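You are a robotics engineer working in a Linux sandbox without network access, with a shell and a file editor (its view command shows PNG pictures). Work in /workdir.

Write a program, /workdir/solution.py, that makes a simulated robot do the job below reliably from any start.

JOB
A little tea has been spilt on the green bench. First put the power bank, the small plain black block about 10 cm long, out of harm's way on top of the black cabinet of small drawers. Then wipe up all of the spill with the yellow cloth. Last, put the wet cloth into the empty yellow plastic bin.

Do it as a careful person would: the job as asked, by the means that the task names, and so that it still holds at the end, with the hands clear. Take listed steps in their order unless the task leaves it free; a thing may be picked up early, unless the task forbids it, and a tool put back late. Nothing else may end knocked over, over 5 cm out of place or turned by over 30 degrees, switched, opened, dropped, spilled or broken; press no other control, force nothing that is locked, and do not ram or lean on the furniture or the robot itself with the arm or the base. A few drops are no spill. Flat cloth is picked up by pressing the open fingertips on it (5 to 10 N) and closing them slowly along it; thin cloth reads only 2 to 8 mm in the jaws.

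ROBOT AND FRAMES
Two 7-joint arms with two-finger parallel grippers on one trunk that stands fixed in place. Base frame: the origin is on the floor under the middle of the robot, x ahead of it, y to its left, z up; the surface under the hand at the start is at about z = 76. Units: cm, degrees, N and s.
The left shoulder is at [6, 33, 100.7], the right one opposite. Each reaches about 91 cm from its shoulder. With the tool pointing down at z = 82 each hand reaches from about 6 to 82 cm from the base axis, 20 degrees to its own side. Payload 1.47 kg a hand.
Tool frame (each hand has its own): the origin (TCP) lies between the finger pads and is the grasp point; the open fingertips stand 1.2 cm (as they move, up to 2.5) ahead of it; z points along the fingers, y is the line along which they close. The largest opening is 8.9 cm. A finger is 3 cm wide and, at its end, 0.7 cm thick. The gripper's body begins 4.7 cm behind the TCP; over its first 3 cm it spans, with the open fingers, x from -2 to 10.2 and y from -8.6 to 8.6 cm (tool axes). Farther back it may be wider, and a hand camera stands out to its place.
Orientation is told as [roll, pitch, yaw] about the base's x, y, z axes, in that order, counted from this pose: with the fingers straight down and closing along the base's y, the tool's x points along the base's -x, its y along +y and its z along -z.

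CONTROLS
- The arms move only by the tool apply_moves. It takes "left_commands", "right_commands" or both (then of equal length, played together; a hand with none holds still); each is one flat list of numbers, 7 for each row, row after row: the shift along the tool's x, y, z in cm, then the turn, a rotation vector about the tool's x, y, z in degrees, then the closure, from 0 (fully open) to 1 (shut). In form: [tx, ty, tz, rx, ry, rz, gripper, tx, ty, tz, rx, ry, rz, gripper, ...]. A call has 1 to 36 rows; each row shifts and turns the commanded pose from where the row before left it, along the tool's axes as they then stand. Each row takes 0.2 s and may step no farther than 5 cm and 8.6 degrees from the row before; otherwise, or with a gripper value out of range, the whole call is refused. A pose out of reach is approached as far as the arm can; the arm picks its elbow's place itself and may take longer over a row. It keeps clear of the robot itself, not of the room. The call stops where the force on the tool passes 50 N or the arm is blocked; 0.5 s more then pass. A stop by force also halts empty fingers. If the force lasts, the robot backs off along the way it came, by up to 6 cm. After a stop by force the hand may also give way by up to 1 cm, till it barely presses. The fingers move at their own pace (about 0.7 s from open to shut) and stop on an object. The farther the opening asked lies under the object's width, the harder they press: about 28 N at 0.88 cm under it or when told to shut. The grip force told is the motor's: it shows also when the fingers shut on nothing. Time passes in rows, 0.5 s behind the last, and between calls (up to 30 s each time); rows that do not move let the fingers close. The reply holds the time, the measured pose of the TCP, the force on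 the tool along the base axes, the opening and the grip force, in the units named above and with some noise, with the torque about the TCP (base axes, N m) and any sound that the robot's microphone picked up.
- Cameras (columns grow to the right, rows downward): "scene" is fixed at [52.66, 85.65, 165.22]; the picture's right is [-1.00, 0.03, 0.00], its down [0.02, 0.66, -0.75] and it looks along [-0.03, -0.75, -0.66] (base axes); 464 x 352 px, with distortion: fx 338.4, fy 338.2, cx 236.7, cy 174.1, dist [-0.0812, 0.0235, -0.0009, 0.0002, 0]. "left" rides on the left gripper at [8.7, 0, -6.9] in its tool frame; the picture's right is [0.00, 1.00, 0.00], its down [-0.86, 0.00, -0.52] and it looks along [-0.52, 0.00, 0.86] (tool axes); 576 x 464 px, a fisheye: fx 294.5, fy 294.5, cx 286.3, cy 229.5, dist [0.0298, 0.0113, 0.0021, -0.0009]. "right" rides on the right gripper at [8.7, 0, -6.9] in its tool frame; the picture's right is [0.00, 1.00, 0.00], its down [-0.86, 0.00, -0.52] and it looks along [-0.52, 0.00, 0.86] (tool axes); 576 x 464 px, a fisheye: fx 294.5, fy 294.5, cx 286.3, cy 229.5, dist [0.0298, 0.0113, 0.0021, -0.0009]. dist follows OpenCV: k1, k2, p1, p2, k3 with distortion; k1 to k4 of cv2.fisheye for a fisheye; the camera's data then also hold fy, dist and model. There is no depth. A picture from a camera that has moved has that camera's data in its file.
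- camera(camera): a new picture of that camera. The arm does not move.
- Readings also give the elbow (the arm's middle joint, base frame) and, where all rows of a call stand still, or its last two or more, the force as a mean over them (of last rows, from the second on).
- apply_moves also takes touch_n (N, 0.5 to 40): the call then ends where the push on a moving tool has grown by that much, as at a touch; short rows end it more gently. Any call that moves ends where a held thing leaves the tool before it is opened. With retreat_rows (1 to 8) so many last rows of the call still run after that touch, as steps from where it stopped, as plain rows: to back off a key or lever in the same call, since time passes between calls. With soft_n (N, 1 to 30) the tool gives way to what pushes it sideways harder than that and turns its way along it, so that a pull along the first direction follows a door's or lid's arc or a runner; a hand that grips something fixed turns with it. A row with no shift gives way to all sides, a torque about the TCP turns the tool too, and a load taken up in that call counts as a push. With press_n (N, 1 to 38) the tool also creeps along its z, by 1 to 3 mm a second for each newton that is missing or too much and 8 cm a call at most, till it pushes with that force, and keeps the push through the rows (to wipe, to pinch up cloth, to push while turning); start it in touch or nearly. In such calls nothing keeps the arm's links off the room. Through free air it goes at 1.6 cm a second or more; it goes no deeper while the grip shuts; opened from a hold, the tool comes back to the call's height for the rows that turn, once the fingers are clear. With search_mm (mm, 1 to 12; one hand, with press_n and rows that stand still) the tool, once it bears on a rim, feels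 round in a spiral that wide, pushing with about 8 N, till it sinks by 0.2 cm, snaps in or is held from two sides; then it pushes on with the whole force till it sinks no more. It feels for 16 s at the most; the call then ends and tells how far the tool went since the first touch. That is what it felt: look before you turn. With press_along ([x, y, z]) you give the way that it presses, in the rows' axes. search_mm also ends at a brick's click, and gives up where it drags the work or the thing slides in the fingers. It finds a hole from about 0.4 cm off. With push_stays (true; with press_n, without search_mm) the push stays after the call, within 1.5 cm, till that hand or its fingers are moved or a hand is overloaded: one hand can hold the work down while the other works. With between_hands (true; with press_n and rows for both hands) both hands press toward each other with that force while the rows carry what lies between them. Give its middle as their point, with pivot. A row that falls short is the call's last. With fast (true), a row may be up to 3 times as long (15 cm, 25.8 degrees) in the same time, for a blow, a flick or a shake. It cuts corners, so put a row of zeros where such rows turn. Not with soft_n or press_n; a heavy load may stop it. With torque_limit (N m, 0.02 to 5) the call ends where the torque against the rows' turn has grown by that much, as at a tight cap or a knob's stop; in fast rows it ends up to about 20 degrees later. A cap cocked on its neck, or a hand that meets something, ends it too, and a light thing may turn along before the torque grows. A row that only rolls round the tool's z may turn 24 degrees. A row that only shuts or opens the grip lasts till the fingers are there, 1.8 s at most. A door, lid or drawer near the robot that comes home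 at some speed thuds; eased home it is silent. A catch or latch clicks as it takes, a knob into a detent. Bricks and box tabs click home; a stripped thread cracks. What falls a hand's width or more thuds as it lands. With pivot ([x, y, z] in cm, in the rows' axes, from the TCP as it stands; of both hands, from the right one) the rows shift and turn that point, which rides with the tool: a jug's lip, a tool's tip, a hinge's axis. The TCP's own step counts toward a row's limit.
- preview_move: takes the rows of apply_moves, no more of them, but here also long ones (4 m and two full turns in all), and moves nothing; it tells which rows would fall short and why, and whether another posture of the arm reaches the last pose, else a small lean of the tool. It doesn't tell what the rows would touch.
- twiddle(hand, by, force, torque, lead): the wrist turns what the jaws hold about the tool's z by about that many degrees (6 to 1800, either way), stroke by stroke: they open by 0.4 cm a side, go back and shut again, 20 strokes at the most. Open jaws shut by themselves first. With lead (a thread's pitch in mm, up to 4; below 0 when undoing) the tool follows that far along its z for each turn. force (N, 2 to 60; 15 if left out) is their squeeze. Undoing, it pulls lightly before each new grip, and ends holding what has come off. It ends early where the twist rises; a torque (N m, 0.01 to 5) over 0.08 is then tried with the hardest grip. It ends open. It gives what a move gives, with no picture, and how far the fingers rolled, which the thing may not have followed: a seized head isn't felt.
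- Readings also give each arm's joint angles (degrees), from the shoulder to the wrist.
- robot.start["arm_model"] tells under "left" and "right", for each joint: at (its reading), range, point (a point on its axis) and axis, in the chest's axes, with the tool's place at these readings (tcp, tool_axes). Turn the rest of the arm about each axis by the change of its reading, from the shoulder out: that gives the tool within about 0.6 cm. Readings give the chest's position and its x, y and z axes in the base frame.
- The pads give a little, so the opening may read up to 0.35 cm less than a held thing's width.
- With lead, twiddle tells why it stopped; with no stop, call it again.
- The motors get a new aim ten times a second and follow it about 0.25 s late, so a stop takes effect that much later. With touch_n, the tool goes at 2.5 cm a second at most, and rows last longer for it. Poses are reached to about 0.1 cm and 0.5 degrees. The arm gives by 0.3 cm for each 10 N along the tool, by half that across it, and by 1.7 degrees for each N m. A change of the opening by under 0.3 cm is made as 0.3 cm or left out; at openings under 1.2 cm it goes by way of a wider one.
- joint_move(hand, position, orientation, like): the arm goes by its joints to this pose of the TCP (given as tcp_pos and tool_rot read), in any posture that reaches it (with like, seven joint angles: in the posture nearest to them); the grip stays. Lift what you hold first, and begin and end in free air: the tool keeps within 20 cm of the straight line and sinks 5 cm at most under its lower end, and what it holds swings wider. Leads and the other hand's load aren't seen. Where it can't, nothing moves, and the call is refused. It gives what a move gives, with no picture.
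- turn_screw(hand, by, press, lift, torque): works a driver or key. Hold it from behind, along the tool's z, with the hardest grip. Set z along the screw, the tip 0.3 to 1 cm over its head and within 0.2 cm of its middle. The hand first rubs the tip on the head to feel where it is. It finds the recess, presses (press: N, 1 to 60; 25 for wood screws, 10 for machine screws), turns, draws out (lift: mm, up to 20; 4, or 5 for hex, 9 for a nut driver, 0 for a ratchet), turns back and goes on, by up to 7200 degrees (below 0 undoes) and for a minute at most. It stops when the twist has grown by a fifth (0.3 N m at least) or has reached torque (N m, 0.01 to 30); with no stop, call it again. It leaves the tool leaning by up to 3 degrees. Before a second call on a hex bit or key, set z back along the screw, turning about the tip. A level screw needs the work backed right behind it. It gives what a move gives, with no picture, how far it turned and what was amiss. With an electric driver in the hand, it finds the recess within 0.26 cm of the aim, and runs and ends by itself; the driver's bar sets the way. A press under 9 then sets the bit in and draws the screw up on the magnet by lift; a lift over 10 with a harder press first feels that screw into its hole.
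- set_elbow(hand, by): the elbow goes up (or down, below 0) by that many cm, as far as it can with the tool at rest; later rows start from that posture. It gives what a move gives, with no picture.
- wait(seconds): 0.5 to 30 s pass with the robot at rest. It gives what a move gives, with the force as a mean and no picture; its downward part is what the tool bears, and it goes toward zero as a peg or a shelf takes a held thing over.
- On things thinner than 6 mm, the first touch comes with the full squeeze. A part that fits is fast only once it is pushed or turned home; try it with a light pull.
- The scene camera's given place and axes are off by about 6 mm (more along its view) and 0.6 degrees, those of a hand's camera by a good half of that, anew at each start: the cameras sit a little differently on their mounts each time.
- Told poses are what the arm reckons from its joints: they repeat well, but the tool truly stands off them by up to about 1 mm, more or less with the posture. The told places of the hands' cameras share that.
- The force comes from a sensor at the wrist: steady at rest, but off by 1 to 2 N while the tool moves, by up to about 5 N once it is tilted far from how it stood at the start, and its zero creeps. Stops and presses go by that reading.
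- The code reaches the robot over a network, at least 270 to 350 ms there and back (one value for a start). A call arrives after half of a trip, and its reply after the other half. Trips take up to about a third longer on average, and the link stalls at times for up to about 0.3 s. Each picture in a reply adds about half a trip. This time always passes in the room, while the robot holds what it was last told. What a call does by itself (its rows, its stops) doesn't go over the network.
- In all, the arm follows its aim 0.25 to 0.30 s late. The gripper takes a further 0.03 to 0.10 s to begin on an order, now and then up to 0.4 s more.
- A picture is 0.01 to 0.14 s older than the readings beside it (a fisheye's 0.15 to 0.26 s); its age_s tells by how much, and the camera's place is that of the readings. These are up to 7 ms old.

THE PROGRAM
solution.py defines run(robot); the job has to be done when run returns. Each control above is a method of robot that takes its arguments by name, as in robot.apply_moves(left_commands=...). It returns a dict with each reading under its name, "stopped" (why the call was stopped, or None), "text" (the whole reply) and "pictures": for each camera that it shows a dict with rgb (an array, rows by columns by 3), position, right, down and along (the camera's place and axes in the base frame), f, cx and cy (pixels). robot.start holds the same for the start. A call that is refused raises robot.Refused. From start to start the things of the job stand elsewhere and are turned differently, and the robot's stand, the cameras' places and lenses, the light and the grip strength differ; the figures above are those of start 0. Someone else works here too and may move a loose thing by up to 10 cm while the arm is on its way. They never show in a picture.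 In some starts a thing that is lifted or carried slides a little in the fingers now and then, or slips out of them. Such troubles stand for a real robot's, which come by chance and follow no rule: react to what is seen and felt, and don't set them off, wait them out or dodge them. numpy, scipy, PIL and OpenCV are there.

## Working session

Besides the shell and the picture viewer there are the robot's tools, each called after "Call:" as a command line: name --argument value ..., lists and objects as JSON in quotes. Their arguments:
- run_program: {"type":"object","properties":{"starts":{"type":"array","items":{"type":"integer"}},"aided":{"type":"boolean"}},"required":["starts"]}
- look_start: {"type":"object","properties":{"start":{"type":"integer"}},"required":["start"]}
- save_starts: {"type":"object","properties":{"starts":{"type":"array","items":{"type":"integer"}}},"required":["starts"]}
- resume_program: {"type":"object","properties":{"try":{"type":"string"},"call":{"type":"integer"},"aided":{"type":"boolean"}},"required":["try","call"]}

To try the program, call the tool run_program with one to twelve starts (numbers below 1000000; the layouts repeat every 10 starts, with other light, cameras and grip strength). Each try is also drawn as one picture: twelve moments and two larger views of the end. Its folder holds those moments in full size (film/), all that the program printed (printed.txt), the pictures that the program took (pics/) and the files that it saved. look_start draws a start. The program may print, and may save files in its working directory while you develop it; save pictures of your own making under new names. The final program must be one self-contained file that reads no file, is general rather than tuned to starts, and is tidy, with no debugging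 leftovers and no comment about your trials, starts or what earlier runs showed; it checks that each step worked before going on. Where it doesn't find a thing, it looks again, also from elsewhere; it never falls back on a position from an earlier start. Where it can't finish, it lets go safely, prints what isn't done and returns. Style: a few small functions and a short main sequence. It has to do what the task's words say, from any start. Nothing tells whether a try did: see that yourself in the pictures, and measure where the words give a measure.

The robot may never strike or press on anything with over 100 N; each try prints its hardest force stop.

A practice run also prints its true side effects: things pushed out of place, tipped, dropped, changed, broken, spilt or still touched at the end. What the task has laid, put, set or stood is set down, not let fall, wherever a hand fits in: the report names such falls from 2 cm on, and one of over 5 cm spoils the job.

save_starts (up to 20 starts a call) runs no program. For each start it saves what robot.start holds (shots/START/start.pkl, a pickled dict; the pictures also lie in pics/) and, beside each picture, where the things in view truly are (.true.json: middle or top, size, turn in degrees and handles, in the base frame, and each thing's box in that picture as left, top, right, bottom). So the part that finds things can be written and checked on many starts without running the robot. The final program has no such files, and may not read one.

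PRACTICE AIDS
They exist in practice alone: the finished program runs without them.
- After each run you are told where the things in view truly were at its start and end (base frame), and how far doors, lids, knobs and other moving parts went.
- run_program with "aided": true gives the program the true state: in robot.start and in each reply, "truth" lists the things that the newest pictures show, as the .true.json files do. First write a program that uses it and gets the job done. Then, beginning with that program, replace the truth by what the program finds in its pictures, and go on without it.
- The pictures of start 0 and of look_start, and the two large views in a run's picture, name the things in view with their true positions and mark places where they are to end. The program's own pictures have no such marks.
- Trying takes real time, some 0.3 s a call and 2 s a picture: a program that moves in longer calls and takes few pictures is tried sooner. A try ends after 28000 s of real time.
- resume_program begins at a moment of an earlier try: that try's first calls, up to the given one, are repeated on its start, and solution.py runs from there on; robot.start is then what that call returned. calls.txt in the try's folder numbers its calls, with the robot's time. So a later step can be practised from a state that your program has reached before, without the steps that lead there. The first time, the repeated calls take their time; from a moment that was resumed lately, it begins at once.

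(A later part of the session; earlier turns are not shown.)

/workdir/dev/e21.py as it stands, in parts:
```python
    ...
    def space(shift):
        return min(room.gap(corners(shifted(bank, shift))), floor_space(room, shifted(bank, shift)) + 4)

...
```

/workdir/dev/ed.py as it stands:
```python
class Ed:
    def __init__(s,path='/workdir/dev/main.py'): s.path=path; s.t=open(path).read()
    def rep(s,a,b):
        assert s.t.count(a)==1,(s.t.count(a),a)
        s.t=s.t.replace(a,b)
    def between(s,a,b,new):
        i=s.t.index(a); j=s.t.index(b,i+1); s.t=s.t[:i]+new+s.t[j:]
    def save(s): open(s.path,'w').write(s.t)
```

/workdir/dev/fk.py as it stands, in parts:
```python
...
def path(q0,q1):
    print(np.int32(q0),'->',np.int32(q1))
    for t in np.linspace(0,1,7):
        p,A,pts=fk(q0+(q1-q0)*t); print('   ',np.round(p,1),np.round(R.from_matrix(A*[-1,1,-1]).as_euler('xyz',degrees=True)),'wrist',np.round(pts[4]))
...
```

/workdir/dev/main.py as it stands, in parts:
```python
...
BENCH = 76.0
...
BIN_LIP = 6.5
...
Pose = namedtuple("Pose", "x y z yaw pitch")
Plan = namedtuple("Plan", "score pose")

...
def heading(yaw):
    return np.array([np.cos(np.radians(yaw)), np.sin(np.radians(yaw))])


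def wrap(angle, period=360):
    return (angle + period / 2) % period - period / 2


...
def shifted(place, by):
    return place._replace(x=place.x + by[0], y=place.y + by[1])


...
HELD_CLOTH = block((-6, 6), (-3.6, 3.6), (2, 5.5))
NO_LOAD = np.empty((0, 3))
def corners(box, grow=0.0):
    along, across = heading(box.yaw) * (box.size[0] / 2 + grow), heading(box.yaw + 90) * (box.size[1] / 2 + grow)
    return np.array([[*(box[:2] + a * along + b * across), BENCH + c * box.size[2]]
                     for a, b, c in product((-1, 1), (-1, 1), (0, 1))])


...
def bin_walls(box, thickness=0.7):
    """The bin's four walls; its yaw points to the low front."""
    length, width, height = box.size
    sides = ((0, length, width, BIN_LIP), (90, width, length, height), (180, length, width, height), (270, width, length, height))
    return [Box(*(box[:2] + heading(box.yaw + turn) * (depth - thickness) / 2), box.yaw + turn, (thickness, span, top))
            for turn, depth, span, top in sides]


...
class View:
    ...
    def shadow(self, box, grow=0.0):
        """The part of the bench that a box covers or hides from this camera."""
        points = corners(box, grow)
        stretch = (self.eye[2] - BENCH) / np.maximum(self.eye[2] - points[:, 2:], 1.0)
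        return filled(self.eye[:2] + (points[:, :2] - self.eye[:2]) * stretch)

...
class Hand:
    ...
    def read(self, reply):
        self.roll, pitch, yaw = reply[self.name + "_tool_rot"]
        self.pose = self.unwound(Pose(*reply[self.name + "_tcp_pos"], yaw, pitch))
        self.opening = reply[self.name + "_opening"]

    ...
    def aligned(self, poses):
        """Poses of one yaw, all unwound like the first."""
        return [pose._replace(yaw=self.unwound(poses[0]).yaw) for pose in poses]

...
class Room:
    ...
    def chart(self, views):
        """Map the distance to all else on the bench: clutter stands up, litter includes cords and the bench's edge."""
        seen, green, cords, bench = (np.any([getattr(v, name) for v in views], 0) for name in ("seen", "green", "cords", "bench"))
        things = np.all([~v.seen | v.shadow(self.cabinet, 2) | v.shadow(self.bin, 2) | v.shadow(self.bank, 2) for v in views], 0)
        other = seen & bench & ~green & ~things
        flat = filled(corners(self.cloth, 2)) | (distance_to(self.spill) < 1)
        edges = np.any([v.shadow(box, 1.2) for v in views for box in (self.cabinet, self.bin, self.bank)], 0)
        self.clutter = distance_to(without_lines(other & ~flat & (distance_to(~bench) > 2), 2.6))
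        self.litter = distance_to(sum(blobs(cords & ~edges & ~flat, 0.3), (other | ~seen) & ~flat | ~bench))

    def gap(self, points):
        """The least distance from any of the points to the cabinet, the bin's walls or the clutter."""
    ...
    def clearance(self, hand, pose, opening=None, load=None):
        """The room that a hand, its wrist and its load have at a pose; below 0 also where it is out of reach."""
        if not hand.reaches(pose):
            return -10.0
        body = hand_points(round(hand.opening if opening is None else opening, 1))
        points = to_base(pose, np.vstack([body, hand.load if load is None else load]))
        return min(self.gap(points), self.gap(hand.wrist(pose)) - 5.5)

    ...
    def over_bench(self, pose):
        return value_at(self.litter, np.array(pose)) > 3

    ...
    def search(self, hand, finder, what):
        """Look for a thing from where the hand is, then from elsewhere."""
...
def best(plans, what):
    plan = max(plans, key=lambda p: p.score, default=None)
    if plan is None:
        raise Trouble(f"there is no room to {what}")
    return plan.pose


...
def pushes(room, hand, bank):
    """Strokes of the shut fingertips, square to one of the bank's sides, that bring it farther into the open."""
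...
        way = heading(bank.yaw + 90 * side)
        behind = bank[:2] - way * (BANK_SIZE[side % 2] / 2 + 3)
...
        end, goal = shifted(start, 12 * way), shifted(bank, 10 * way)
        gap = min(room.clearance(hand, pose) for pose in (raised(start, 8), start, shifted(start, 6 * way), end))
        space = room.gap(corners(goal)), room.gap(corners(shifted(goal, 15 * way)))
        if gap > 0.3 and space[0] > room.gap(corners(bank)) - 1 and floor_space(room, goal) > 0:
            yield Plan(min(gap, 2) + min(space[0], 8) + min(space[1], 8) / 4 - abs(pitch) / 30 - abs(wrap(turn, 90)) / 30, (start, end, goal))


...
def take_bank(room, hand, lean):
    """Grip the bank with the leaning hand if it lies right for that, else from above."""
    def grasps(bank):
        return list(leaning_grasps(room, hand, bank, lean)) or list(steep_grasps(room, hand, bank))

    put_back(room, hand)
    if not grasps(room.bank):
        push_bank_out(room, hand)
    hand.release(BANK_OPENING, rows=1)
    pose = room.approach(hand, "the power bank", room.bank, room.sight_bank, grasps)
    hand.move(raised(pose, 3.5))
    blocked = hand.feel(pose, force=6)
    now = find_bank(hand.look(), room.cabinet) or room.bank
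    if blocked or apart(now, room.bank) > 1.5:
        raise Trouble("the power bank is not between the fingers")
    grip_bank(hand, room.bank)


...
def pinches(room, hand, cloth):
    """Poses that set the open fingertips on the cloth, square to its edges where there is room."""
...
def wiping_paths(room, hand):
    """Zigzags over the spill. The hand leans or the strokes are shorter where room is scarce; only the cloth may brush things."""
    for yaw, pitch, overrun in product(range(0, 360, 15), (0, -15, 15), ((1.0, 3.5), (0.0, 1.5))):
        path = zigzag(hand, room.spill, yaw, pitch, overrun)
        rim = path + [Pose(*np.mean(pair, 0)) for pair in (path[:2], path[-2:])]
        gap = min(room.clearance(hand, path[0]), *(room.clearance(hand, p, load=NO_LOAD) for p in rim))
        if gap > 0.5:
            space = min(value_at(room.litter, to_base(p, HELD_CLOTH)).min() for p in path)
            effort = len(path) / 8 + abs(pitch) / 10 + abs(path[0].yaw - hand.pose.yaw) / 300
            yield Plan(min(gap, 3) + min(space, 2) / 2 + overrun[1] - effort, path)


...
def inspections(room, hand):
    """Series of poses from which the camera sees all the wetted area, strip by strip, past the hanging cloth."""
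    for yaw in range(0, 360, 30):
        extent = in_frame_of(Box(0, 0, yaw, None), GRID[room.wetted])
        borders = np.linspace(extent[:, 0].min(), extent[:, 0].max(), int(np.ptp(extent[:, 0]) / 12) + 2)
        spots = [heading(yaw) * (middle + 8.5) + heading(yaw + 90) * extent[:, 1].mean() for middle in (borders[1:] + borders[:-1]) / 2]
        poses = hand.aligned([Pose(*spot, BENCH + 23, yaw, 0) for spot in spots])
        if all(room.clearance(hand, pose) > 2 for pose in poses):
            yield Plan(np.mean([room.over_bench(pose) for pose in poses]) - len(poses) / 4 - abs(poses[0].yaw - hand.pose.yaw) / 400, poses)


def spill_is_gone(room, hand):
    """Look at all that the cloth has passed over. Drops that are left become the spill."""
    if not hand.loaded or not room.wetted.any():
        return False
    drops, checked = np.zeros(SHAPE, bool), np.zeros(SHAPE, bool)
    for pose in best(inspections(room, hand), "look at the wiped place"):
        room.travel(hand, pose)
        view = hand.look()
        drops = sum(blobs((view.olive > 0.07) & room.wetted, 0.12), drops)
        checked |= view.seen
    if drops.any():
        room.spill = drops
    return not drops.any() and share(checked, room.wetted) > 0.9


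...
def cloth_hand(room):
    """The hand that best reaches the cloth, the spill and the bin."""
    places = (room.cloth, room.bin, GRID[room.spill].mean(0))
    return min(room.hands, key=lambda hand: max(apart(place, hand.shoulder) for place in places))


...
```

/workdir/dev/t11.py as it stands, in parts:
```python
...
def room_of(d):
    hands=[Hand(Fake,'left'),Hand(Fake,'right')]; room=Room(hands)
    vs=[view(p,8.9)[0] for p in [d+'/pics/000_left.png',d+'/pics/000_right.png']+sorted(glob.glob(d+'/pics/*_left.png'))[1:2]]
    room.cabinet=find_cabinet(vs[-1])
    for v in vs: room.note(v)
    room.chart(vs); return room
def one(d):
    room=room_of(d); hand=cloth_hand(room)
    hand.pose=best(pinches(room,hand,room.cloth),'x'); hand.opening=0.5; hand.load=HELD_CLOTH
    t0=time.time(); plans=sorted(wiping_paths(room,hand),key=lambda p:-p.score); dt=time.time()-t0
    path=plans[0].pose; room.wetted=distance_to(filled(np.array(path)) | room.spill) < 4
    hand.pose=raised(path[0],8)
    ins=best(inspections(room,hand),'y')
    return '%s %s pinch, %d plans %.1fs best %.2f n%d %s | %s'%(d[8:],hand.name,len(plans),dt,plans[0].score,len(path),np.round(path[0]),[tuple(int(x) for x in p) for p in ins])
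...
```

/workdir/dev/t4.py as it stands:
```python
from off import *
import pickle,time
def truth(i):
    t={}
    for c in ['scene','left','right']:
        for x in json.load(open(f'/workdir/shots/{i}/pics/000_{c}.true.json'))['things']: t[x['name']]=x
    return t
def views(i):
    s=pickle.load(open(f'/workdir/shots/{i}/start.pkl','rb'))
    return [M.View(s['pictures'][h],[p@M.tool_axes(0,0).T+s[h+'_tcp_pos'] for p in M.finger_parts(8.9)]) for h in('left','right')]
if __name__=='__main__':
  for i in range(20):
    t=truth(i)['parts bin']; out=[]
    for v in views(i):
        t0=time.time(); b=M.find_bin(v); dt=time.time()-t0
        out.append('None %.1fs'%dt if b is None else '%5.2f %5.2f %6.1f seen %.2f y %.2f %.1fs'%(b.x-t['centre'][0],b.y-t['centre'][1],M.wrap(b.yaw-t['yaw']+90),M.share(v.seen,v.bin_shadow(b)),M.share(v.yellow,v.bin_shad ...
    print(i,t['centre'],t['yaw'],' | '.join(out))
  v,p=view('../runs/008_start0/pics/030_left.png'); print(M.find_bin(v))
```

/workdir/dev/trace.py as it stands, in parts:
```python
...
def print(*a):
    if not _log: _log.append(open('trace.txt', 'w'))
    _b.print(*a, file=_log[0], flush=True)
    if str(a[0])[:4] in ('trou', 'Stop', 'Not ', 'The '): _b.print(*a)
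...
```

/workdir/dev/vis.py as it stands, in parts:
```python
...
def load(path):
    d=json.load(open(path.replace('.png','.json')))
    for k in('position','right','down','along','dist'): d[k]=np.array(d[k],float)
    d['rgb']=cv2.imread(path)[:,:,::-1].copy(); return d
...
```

```bash
cd /workdir/dev; cat > e27.py <<'E'
from ed import Ed
e=Ed()
e.rep('''    if not grasps(room.bank):
        push_bank_out''','''    if not grasps(room.bank) and not grasps(room.search(hand, room.sight_bank, "the power bank")):
        push_bank_out''')
e.rep('''    sides = ((0, length, width, BIN_LIP), (90, width, length, height), (180, length, width, height), (270, width, length, height))
''','''    sides = zip((0, 90, 180, 270), (length, width) * 2, (width, length) * 2, (BIN_LIP, height, height, height))
''')
e.rep('''        seen, green, cords, bench = (np.any([getattr(v, name) for v in views], 0) for name in ("seen", "green", "cords", "bench"))
        things = np.all([~v.seen | v.shadow(self.cabinet, 2) | v.shadow(self.bin, 2) | v.shadow(self.bank, 2) for v in views], 0)
''','''        boxes = (self.cabinet, self.bin, self.bank)
        seen, green, cords, bench = np.any([(v.seen, v.green, v.cords, v.bench) for v in views], 0)
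        things = np.all([np.any([v.shadow(box, 2) for box in boxes], 0) | ~v.seen for v in views], 0)
''')
e.rep('for v in views for box in (self.cabinet, self.bin, self.bank)], 0)','for v in views for box in boxes], 0)')
e.rep('''            yield Plan(min(gap, 2) + min(space[0], 8) + min(space[1], 8) / 4 - abs(pitch) / 30 - abs(wrap(turn, 90)) / 30, (start, end, goal))
''','''            effort = (abs(pitch) + abs(wrap(turn, 90))) / 30
            yield Plan(min(gap, 2) + min(space, 8) + min(beyond, 8) / 4 - effort, (start, end, goal))
''')
e.rep('''        space = room.gap(corners(goal)), room.gap(corners(shifted(goal, 15 * way)))
        if gap > 0.3 and space[0] > room.gap''','''        space, beyond = room.gap(corners(goal)), room.gap(corners(shifted(goal, 15 * way)))
        if gap > 0.3 and space > room.gap''')
e.rep('''"""Zigzags over the spill. The hand leans or the strokes are shorter where room is scarce; only the cloth may brush things."""''',
'''"""Zigzags over the spill, with a leaning hand or shorter strokes where room is scarce."""''')
e.between('''        borders = np.linspace(extent[:, 0]''','def spill_is_gone','''        strips = int(np.ptp(extent[:, 0]) / 12) + 1
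        middles = np.linspace(extent[:, 0].min(), extent[:, 0].max(), 2 * strips + 1)[1::2]
        spots = [heading(yaw) * (middle + 8.5) + heading(yaw + 90) * extent[:, 1].mean() for middle in middles]
        poses = hand.aligned([Pose(*spot, BENCH + 23, yaw, 0) for spot in spots])
        if all(room.clearance(hand, pose) > 2 for pose in poses):
            effort = strips / 4 + abs(poses[0].yaw - hand.pose.yaw) / 400
            yield Plan(np.mean([room.over_bench(pose) for pose in poses]) - effort, poses)


''')
e.rep('Plan = namedtuple("Plan", "score pose")','Plan = namedtuple("Plan", "score choice")')
e.rep('    return plan.pose\n','    return plan.choice\n')
e.save()
E
python3 e27.py; sed -i 's/plans\[0\].pose/plans[0].choice/' t11.py; python3 t11.py | cut -c1-150 | head -12; python3 - <<'E'
import ast,re
src=open('main.py').read(); tree=ast.parse(src)
names=[n.name for n in ast.walk(tree) if isinstance(n,(ast.FunctionDef,ast.ClassDef))]+[t.id for n in tree.body if isinstance(n,ast.Assign) for t in n.targets if isinstance(t,ast.Name)]
print('unused:',[n for n in names if len(re.findall(r'\b'+n+r'\b',src))<2]); print(len(src.split('\n')),max(map(len,src.split('\n'))))
E
sed -n '/^def pushes/,/^# -* the job/p' main.py
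```

```text
013_start11 right pinch, 126 plans 1.5s best 5.94 n10 [  36.   23.   79. -165.    0.] | [(33, 13, 99, -120, 0), (27, 3, 99, -120, 0)]
013_start12 right pinch, 123 plans 1.5s best 5.75 n14 [ 29.  20.  79. -90.   0.] | [(35, 10, 99, -90, 0), (35, 2, 99, -90, 0)]
013_start13 right pinch, 120 plans 1.5s best 6.00 n12 [31.  3. 79. -0.  0.] | [(39, 10, 99, 0, 0), (47, 10, 99, 0, 0)]
013_start15 right pinch, 94 plans 1.4s best 5.75 n12 [  41.   27.   79. -165.    0.] | [(36, 17, 99, -150, 0), (28, 12, 99, -150, 0)]
018_start20 right pinch, 116 plans 1.5s best 5.75 n12 [  36.   28.   79. -165.    0.] | [(31, 17, 99, -150, 0), (23, 13, 99, -150, 0)]
018_start22 right pinch, 126 plans 1.5s best 5.31 n12 [  36.   23.   79. -165.    0.] | [(32, 12, 99, -119, 0), (27, 2, 99, -119, 0)]
018_start24 right pinch, 120 plans 1.4s best 6.00 n10 [  36.   17.   79. -165.    0.] | [(32, 7, 99, -119, 0), (27, -2, 99, -119, 0)]
018_start25 right pinch, 96 plans 1.4s best 6.00 n10 [  41.   27.   79. -165.    0.] | [(38, 16, 99, -119, 0), (32, 7, 99, -119, 0)]
018_start26 left pinch, 2 plans 1.4s best 0.28 n10 [ 34.   6.  79.   0. -15.] | [(41, 10, 99, 0, 0), (47, 10, 99, 0, 0)]
018_start28 right pinch, 126 plans 1.5s best 5.75 n14 [ 29.  20.  79. -90.   0.] | [(35, 10, 99, -90, 0), (35, 2, 99, -90, 0)]
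018_start29 right pinch, 115 plans 1.5s best 5.75 n14 [ 29.  25.  79. -90.   0.] | [(35, 15, 99, -89, 0), (35, 7, 99, -89, 0)]
012_start7 right pinch, 126 plans 1.5s best 6.00 n10 [39.  2. 79. 15.  0.] | [(43, 8, 99, -30, 0), (52, 2, 99, -30, 0)]
unused: ['run']
1044 124
def pushes(room, hand, bank):
    """Strokes of the shut fingertips, square to one of the bank's sides, that bring it farther into the open."""
    for side, turn, pitch in product(range(4), range(0, 360, 30), (0, -15, 15, -30, 30)):
        way = heading(bank.yaw + 90 * side)
        behind = bank[:2] - way * (BANK_SIZE[side % 2] / 2 + 3)
        start = hand.unwound(touching(behind, BENCH + 0.7, bank.yaw + turn, pitch))
        end, goal = shifted(start, 12 * way), shifted(bank, 10 * way)
        gap = min(room.clearance(hand, pose) for pose in (raised(start, 8), start, shifted(start, 6 * way), end))
        space, beyond = room.gap(corners(goal)), room.gap(corners(shifted(goal, 15 * way)))
        if gap > 0.3 and space > room.gap(corners(bank)) - 1 and floor_space(room, goal) > 0:
            effort = (abs(pitch) + abs(wrap(turn, 90))) / 30
            yield Plan(min(gap, 2) + min(space, 8) + min(beyond, 8) / 4 - effort, (start, end, goal))


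def push_bank_out(room, hand):
    """Move the bank on where it lies too near something for the fingers to get round it."""
    hand.grip(0.0, rows=1)
    start, end, room.bank = best(pushes(room, hand, room.bank), "push the power bank out")
    room.travel(hand, raised(start, 8))
    hand.move(raised(start, 3))
    if not hand.feel(start, force=5):
        hand.feel(end, force=20)
    hand.draw_back()


def grip_bank(hand, bank):
    hand.grip(4.0)
    hand.grip(0.0, rows=1)
    if abs(hand.opening - BANK_SIZE[1]) > 0.6:
        hand.release(BANK_OPENING)
        raise Trouble("the fingers did not close on the power bank")
    hand.load, hand.taken_at = held_bank(hand.pose, bank), hand.pose


def take_bank(room, hand, lean):
    """Grip the bank with the leaning hand if it lies right for that, else from above."""
    def grasps(bank):
        return list(leaning_grasps(room, hand, bank, lean)) or list(steep_grasps(room, hand, bank))

    put_back(room, hand)
    if not grasps(room.bank) and not grasps(room.search(hand, room.sight_bank, "the power bank")):
        push_bank_out(room, hand)
    hand.release(BANK_OPENING, rows=1)
    pose = room.approach(hand, "the power bank", room.bank, room.sight_bank, grasps)
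    hand.move(raised(pose, 3.5))
    blocked = hand.feel(pose, force=6)
    now = find_bank(hand.look(), room.cabinet) or room.bank
    if blocked or apart(now, room.bank) > 1.5:
        raise Trouble("the power bank is not between the fingers")
    grip_bank(hand, room.bank)


def set_down(hand, pose):
    """Lower what is held until it rests at about that pose, let go and rise."""
    if not hand.feel(raised(pose, -1.5), force=5, step=0.3):
        raise Trouble("nothing bears what the hand sets down")
    hand.release(BANK_OPENING)
    hand.move(raised(hand.pose, 2.5), step=1.5)


def put_back(room, hand):
    """Set down what the hand may still hold, where it came from."""
    if hand.loaded:
        room.travel(hand, raised(hand.taken_at, 5))
        set_down(hand, hand.taken_at)
        hand.draw_back()


def turn_bank(room, hand, lean):
    """Lay the held bank where and how the leaning hand can take it."""
    pose = best(resting_places(room, hand, lean), "lay the power bank down")
    hand.move(raised(hand.pose, 5), step=1.5)
    room.travel(hand, raised(pose, 5))
    room.bank = room.bank._replace(x=pose.x, y=pose.y)
    hand.move(raised(pose, 1.5))
    set_down(hand, pose)
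    hand.draw_back()


def lay_bank_on_cabinet(hand, place):
    """Carry the bank up over the free bench, then low in over the cabinet, and set it down."""
    hand.move(raised(hand.pose, 5), step=1.5)
    hand.swing(hand.gate(hand.pose))
    hand.move(raised(place, 3.5))
    set_down(hand, place)


def cabinet_place(room, hand):
    return best(cabinet_places(room, hand), "reach the cabinet's top")


def put_bank_away(room, hand):
    place = cabinet_place(room, hand)
    for _ in range(3):
        take_bank(room, hand, place.pitch)
        if stoops(hand.pose):
            return lay_bank_on_cabinet(hand, place)
        turn_bank(room, hand, place.pitch)
    raise Trouble("the power bank cannot be laid so that the leaning hand takes it")


def move_bank_inward(room, hand, bank, place):
    """Take the bank where it juts out over the cabinet's edge, and set it down at its place."""
    yaw = place.yaw + wrap(bank.yaw - place.yaw, 180)
    pose = grasp_pose(hand, bank, yaw, place.pitch, gap=0.5, floor=CABINET_TOP)
    if abs(yaw - place.yaw) < 30 and hand.reaches(raised(pose, 4)):
        hand.release(BANK_OPENING, rows=1)
        hand.move(raised(pose, 4))
        if not hand.feel(pose, force=4):
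            grip_bank(hand, bank)
            hand.move(raised(pose, 1.2), raised(place, 1.5), step=1.0)
            set_down(hand, place)


def bank_on_top(room, hand):
    """Look for the bank from above its place, then from nearer the cabinet's edge."""
    place = cabinet_place(room, hand)
    for back in (3, 8):
        room.travel(hand, shifted(raised(place, 4.5), back * heading(place.yaw)))
        bank = find_bank_on_top(hand.look(), room.cabinet)
        if bank:
            return bank
    return None


def bank_is_on_cabinet(room, hand):
    bank = None if hand.loaded or hand.pose.z < CABINET_TOP else bank_on_top(room, hand)
    if bank and box_distance(room.cabinet, corners(bank)).max() > 0.8:
        move_bank_inward(room, hand, bank, cabinet_place(room, hand))
        bank = bank_on_top(room, hand)
    return bank is not None


# ---------------------------------------------------------------- the cloth

def bin_poses(room, hand):
    """Poses with the shut hand lengthwise in the bin and its fingertips just above the floor."""
    for flip, shift, pitch in product((0, 180), (1.7, 0.5, 3.0), (0, 12, -12)):
        yaw = room.bin.yaw + flip
        pose = hand.unwound(Pose(*(room.bin[:2] + heading(yaw) * shift), BENCH + 4.2, yaw, pitch))
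        gap = min(room.clearance(hand, raised(pose, by), 1.0, HELD_CLOTH) for by in (0, 8, 16))
        if gap > 0.3:
            yield Plan(min(gap, 1.7) - abs(pitch) / 50 - abs(shift - 1.7) / 10 - abs(pose.yaw - hand.pose.yaw) / 2000, pose)


def pinches(room, hand, cloth):
    """Poses that set the open fingertips on the cloth, square to its edges where there is room."""
    oblong = cloth.size[0] - cloth.size[1]
    for turn in range(0, 360, 15):
        pose = hand.unwound(Pose(cloth.x, cloth.y, BENCH + 1.6, cloth.yaw + turn, 0))
        gap = min(room.clearance(hand, raised(pose, by), WIDE_OPEN) for by in (0, 10))
        effort = abs(wrap(turn, 90)) / 30 + oblong * abs(wrap(turn, 180)) / 300 + abs(pose.yaw - hand.pose.yaw) / 1000
        if gap > 0.5:
            yield Plan(min(gap, 4) - effort, pose)


def take_cloth(room, hand):
    """Press the open fingertips on the cloth and shut them slowly."""
    hand.release(WIDE_OPEN, rows=1)
    pose = room.approach(hand, "the cloth", room.cloth, room.sight_cloth, lambda cloth: pinches(room, hand, cloth))
    hand.move(raised(pose, 3))
    hand.feel(raised(pose, -1.5), force=4, step=0.3)
    if room.sight_cloth(hand.look()) and apart(room.cloth, pose) > 3:
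        raise Trouble("the cloth is not under the fingers")
    hand.send(hand.still(5), press_n=7)
    for _ in range(6):
        if not hand.grip(0.0, rows=int(2.7 * hand.opening) + 1, press_n=7):
            break
    if not SHUT < hand.opening < 3.0:
        hand.release(WIDE_OPEN)
        raise Trouble("the fingers did not catch the cloth")
    hand.load, hand.taken_at = HELD_CLOTH, hand.pose
    hand.move(raised(hand.pose, 8), step=1.5)


def zigzag(hand, area, yaw, pitch, overrun):
    """Poses that drag the cloth broadside over an area, in lanes narrower than a fingertip."""
    extent = in_frame_of(Box(0, 0, yaw, None), GRID[area])
    low, high = extent.min(0) - overrun, extent.max(0) + overrun
    lanes = np.linspace(low[0], high[0], int((high[0] - low[0]) / 1.6) + 2)
    ends = [(a, b) for i, a in enumerate(lanes) for b in (low[1], high[1])[::(-1) ** i]]
    return hand.aligned([touching(heading(yaw) * a + heading(yaw + 90) * b, BENCH + 0.5, yaw, pitch) for a, b in ends])


def wiping_paths(room, hand):
    """Zigzags over the spill, with a leaning hand or shorter strokes where room is scarce."""
    for yaw, pitch, overrun in product(range(0, 360, 15), (0, -15, 15), ((1.0, 3.5), (0.0, 1.5))):
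        path = zigzag(hand, room.spill, yaw, pitch, overrun)
        rim = path + [Pose(*np.mean(pair, 0)) for pair in (path[:2], path[-2:])]
        gap = min(room.clearance(hand, path[0]), *(room.clearance(hand, p, load=NO_LOAD) for p in rim))
        if gap > 0.5:
            space = min(value_at(room.litter, to_base(p, HELD_CLOTH)).min() for p in path)
            effort = len(path) / 8 + abs(pitch) / 10 + abs(path[0].yaw - hand.pose.yaw) / 300
            yield Plan(min(gap, 3) + min(space, 2) / 2 + overrun[1] - effort, path)


def wipe_spill(room, hand):
    """One round of strokes, there and back."""
    if not hand.loaded:
        take_cloth(room, hand)
    path = best(wiping_paths(room, hand), "wipe")
    room.wetted |= distance_to(filled(np.array(path)) | room.spill) < 4
    room.travel(hand, raised(path[0], 4))
    hand.feel(raised(path[0], -1.5), force=3, step=0.4)
    hand.send(hand.still(3), press_n=6)
    for goal in path[1:] + path[-2::-1]:
        if hand.opening > SHUT:
            hand.send(hand.rows_along([goal._replace(z=hand.pose.z)], step=1.0), press_n=6)
    hand.move(raised(hand.pose, 8), step=2.0)


def inspections(room, hand):
    """Series of poses from which the camera sees all the wetted area, strip by strip, past the hanging cloth."""
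    for yaw in range(0, 360, 30):
        extent = in_frame_of(Box(0, 0, yaw, None), GRID[room.wetted])
        strips = int(np.ptp(extent[:, 0]) / 12) + 1
        middles = np.linspace(extent[:, 0].min(), extent[:, 0].max(), 2 * strips + 1)[1::2]
        spots = [heading(yaw) * (middle + 8.5) + heading(yaw + 90) * extent[:, 1].mean() for middle in middles]
        poses = hand.aligned([Pose(*spot, BENCH + 23, yaw, 0) for spot in spots])
        if all(room.clearance(hand, pose) > 2 for pose in poses):
            effort = strips / 4 + abs(poses[0].yaw - hand.pose.yaw) / 400
            yield Plan(np.mean([room.over_bench(pose) for pose in poses]) - effort, poses)


def spill_is_gone(room, hand):
    """Look at all that the cloth has passed over. Drops that are left become the spill."""
    if not hand.loaded or not room.wetted.any():
        return False
    drops, checked = np.zeros(SHAPE, bool), np.zeros(SHAPE, bool)
    for pose in best(inspections(room, hand), "look at the wiped place"):
        room.travel(hand, pose)
        view = hand.look()
        drops = sum(blobs((view.olive > 0.07) & room.wetted, 0.12), drops)
        checked |= view.seen
    if drops.any():
        room.spill = drops
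    return not drops.any() and share(checked, room.wetted) > 0.9


def look_into_bin(room, hand):
    """Hover over the bin, following it until it is where the plan has it. Returns the view from there."""
    for _ in range(5):
        pose = best(bin_poses(room, hand), "reach into the bin")
        room.travel(hand, Pose(*room.bin[:2], BENCH + 23, pose.yaw, 0))
        view, before = hand.look(hide_load=False), room.bin
        room.bin = fit_bin(view, [before]) or room.search(hand, lambda other: fit_bin(other, [room.bin]), "the bin")
        if apart(room.bin, hand.pose) < 2 and abs(wrap(room.bin.yaw - before.yaw)) < 6 and hand.pose.z < BENCH + 24:
            return view
    raise Trouble("the bin does not stay in one place")


def put_cloth_in_bin(room, hand):
    if not hand.loaded:
        take_cloth(room, hand)
    look_into_bin(room, hand)
    pose = best(bin_poses(room, hand), "reach into the bin")
    hand.move(raised(pose, 16))
    hand.feel(raised(pose, -1.5), force=4, step=0.6)
    if hand.pose.z > pose.z + 2:
        hand.move(raised(pose, 17))
        raise Trouble("the hand met something on its way into the bin")
    hand.release(3.2, rows=8)
    hand.move(raised(hand.pose, 6), step=0.6)
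    hand.move(raised(pose, 17), step=1.5)
    hand.release(WIDE_OPEN)


def cloth_is_in_bin(room, hand):
    if hand.loaded:
        return False
    view = look_into_bin(room, hand)
    return folds_in_bin(view, room.bin) > 2 and not find_cloth(view, room.bin)


# ---------------------------------------------------------------- the job
```

```bash
cd /workdir/dev; cat > e28.py <<'E'
from ed import Ed
e=Ed()
e.rep('''    for yaw, pitch, overrun in product(range(0, 360, 15), (0, -15, 15), ((1.0, 3.5), (0.0, 1.5))):
''','''    for yaw, pitch, overrun in product(range(0, 360, 15), (0, -15, 15), product((1.0, -0.5, -1.9), (3.5, 1.0))):
''')
e.rep('''    lanes = np.linspace(low[0], high[0], int((high[0] - low[0]) / 1.6) + 2)
''','''    lanes = np.linspace(low[0], high[0], int(abs(high[0] - low[0]) / 1.6) + 2)
''')
e.rep('+ overrun[1] - effort, path)','+ 1.3 * overrun[0] + overrun[1] - effort, path)')
e.rep('''        gap = min(room.clearance(hand, path[0]), *(room.clearance(hand, p, load=NO_LOAD) for p in rim))
        if gap > 0.5:
''','''        gap = min(room.clearance(hand, p, load=NO_LOAD) for p in rim)
        if gap > 0.5 and room.clearance(hand, path[0]) > 0.3:
''')
e.save()
E
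python3 e28.py; cat > t17.py <<'E'
from t11 import *
def one(d):
    room=room_of('../runs/'+d); hand=cloth_hand(room); out=[d,hand.name]
    hand.pose=best(pinches(room,hand,room.cloth),'x'); hand.opening=0.8; hand.load=HELD_CLOTH; b0=room.bin
    for dx in (0,-1,-2,-3):
        room.bin=shifted(b0,(dx,0)); t0=time.time()
        plans=sorted(wiping_paths(room,hand),key=lambda p:-p.score)
        if plans:
            p=plans[0].choice; g=min(room.clearance(hand,q,load=NO_LOAD) for q in p)
            out.append('\n   dx %d: %d plans n%d %s..%s gap %.1f %.1fs'%(dx,len(plans),len(p),np.round(p[0]),np.round(p[-1][:2]),g,time.time()-t0))
        else: out.append('\n   dx %d none'%dx)
    return ' '.join(out)
if __name__=='__main__':
    for r in Pool(2).imap(one,['018_start26','019_start36','028_start46','019_start30']): print(r)
E
python3 t17.py; python3 -c "
import pickle; s=pickle.load(open('/workdir/shots/0/start.pkl','rb')); m=s['arm_model']['left']; print([j['range'] for j in (m['joints'] if 'joints' in m else m)])"; grep "press_n': 6" ../runs/028_start46/trace.txt | cut -c1-150 | head -5
```

```text
018_start26 left 
   dx 0: 17 plans n4 [ 35.   4.  79.   0. -15.]..[37.  4.] gap 4.1 3.3s 
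   dx -1: 2 plans n6 [ 33.   4.  79. -15. -15.]..[39. 17.] gap 4.3 3.3s 
   dx -2: 1 plans n6 [ 33.   4.  79. -15. -15.]..[39. 17.] gap 3.3 3.3s 
   dx -3 none
019_start36 left 
   dx 0: 16 plans n4 [ 35.   4.  79.   0. -15.]..[36.  4.] gap 4.3 3.3s 
   dx -1: 5 plans n4 [ 35.   4.  79.   0. -15.]..[36.  4.] gap 3.4 3.3s 
   dx -2: 1 plans n6 [ 33.   4.  79. -15. -15.]..[39. 17.] gap 3.5 3.3s 
   dx -3 none
028_start46 left 
   dx 0: 66 plans n10 [ 33.   2.  79.  15. -15.]..[36. 17.] gap 2.4 3.4s 
   dx -1: 28 plans n10 [ 33.   2.  79.  15. -15.]..[36. 17.] gap 1.5 3.5s 
   dx -2: 15 plans n10 [ 33.   2.  79.  15. -15.]..[36. 17.] gap 0.6 3.5s 
   dx -3: 8 plans n8 [ 35.   2.  79.  15. -15.]..[38.  3.] gap 1.2 3.5s
019_start30 right 
   dx 0: 368 plans n14 [ 29.  22.  79. -75.   0.]..[42. 16.] gap 8.0 3.9s 
   dx -1: 368 plans n14 [ 29.  22.  79. -75.   0.]..[42. 16.] gap 7.4 3.9s 
   dx -2: 366 plans n14 [ 29.  22.  79. -75.   0.]..[42. 16.] gap 6.8 4.0s 
   dx -3: 360 plans n14 [ 29.  22.  79. -75.   0.]..[42. 16.] gap 6.2 3.9s
70 t171 l n3 {'press_n': 6} [33.58, 1.8, 79.77] [-0.2, -14.9, 14.8] o 0.76 F [-0.8, 0.4, 4.6] j [39, 5, 12, 143, -32, 28, -85]  
71 t174 l n15 {'press_n': 6} [30.15, 15.27, 79.18] [-0.3, -15.3, 15.4] o 0.76 F [0.3, -2.9, 6.4] j [33, -14, 4, 168, -34, 19, -93]  
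72 t176 l n2 {'press_n': 6} [31.16, 16.08, 79.17] [0.3, -14.5, 14.8] o 0.76 F [-2.8, -1.1, 5.6] j [33, -13, 2, 168, -34, 19, -98]  
73 t180 l n15 {'press_n': 6} [34.9, 2.34, 79.17] [0.6, -15.2, 15.0] o 0.76 F [-0.6, 2.9, 4.8] j [38, 8, 11, 142, -34, 28, -85]  
74 t181 l n2 {'press_n': 6} [36.42, 2.39, 79.19] [-0.1, -15.0, 14.7] o 0.76 F [-1.3, -0.1, 2.1] j [36, 9, 10, 141, -34, 27, -87]  Traceback (most recent call last):
  File "<string>", line 2, in <module>
    import pickle; s=pickle.load(open('/workdir/shots/0/start.pkl','rb')); m=s['arm_model']['left']; print([j['range'] for j in (m['joints'] if 'joints' in m else m)])
                                                                                                            ~^^^^^^^^^
TypeError: string indices must be integers, not 'str'
```

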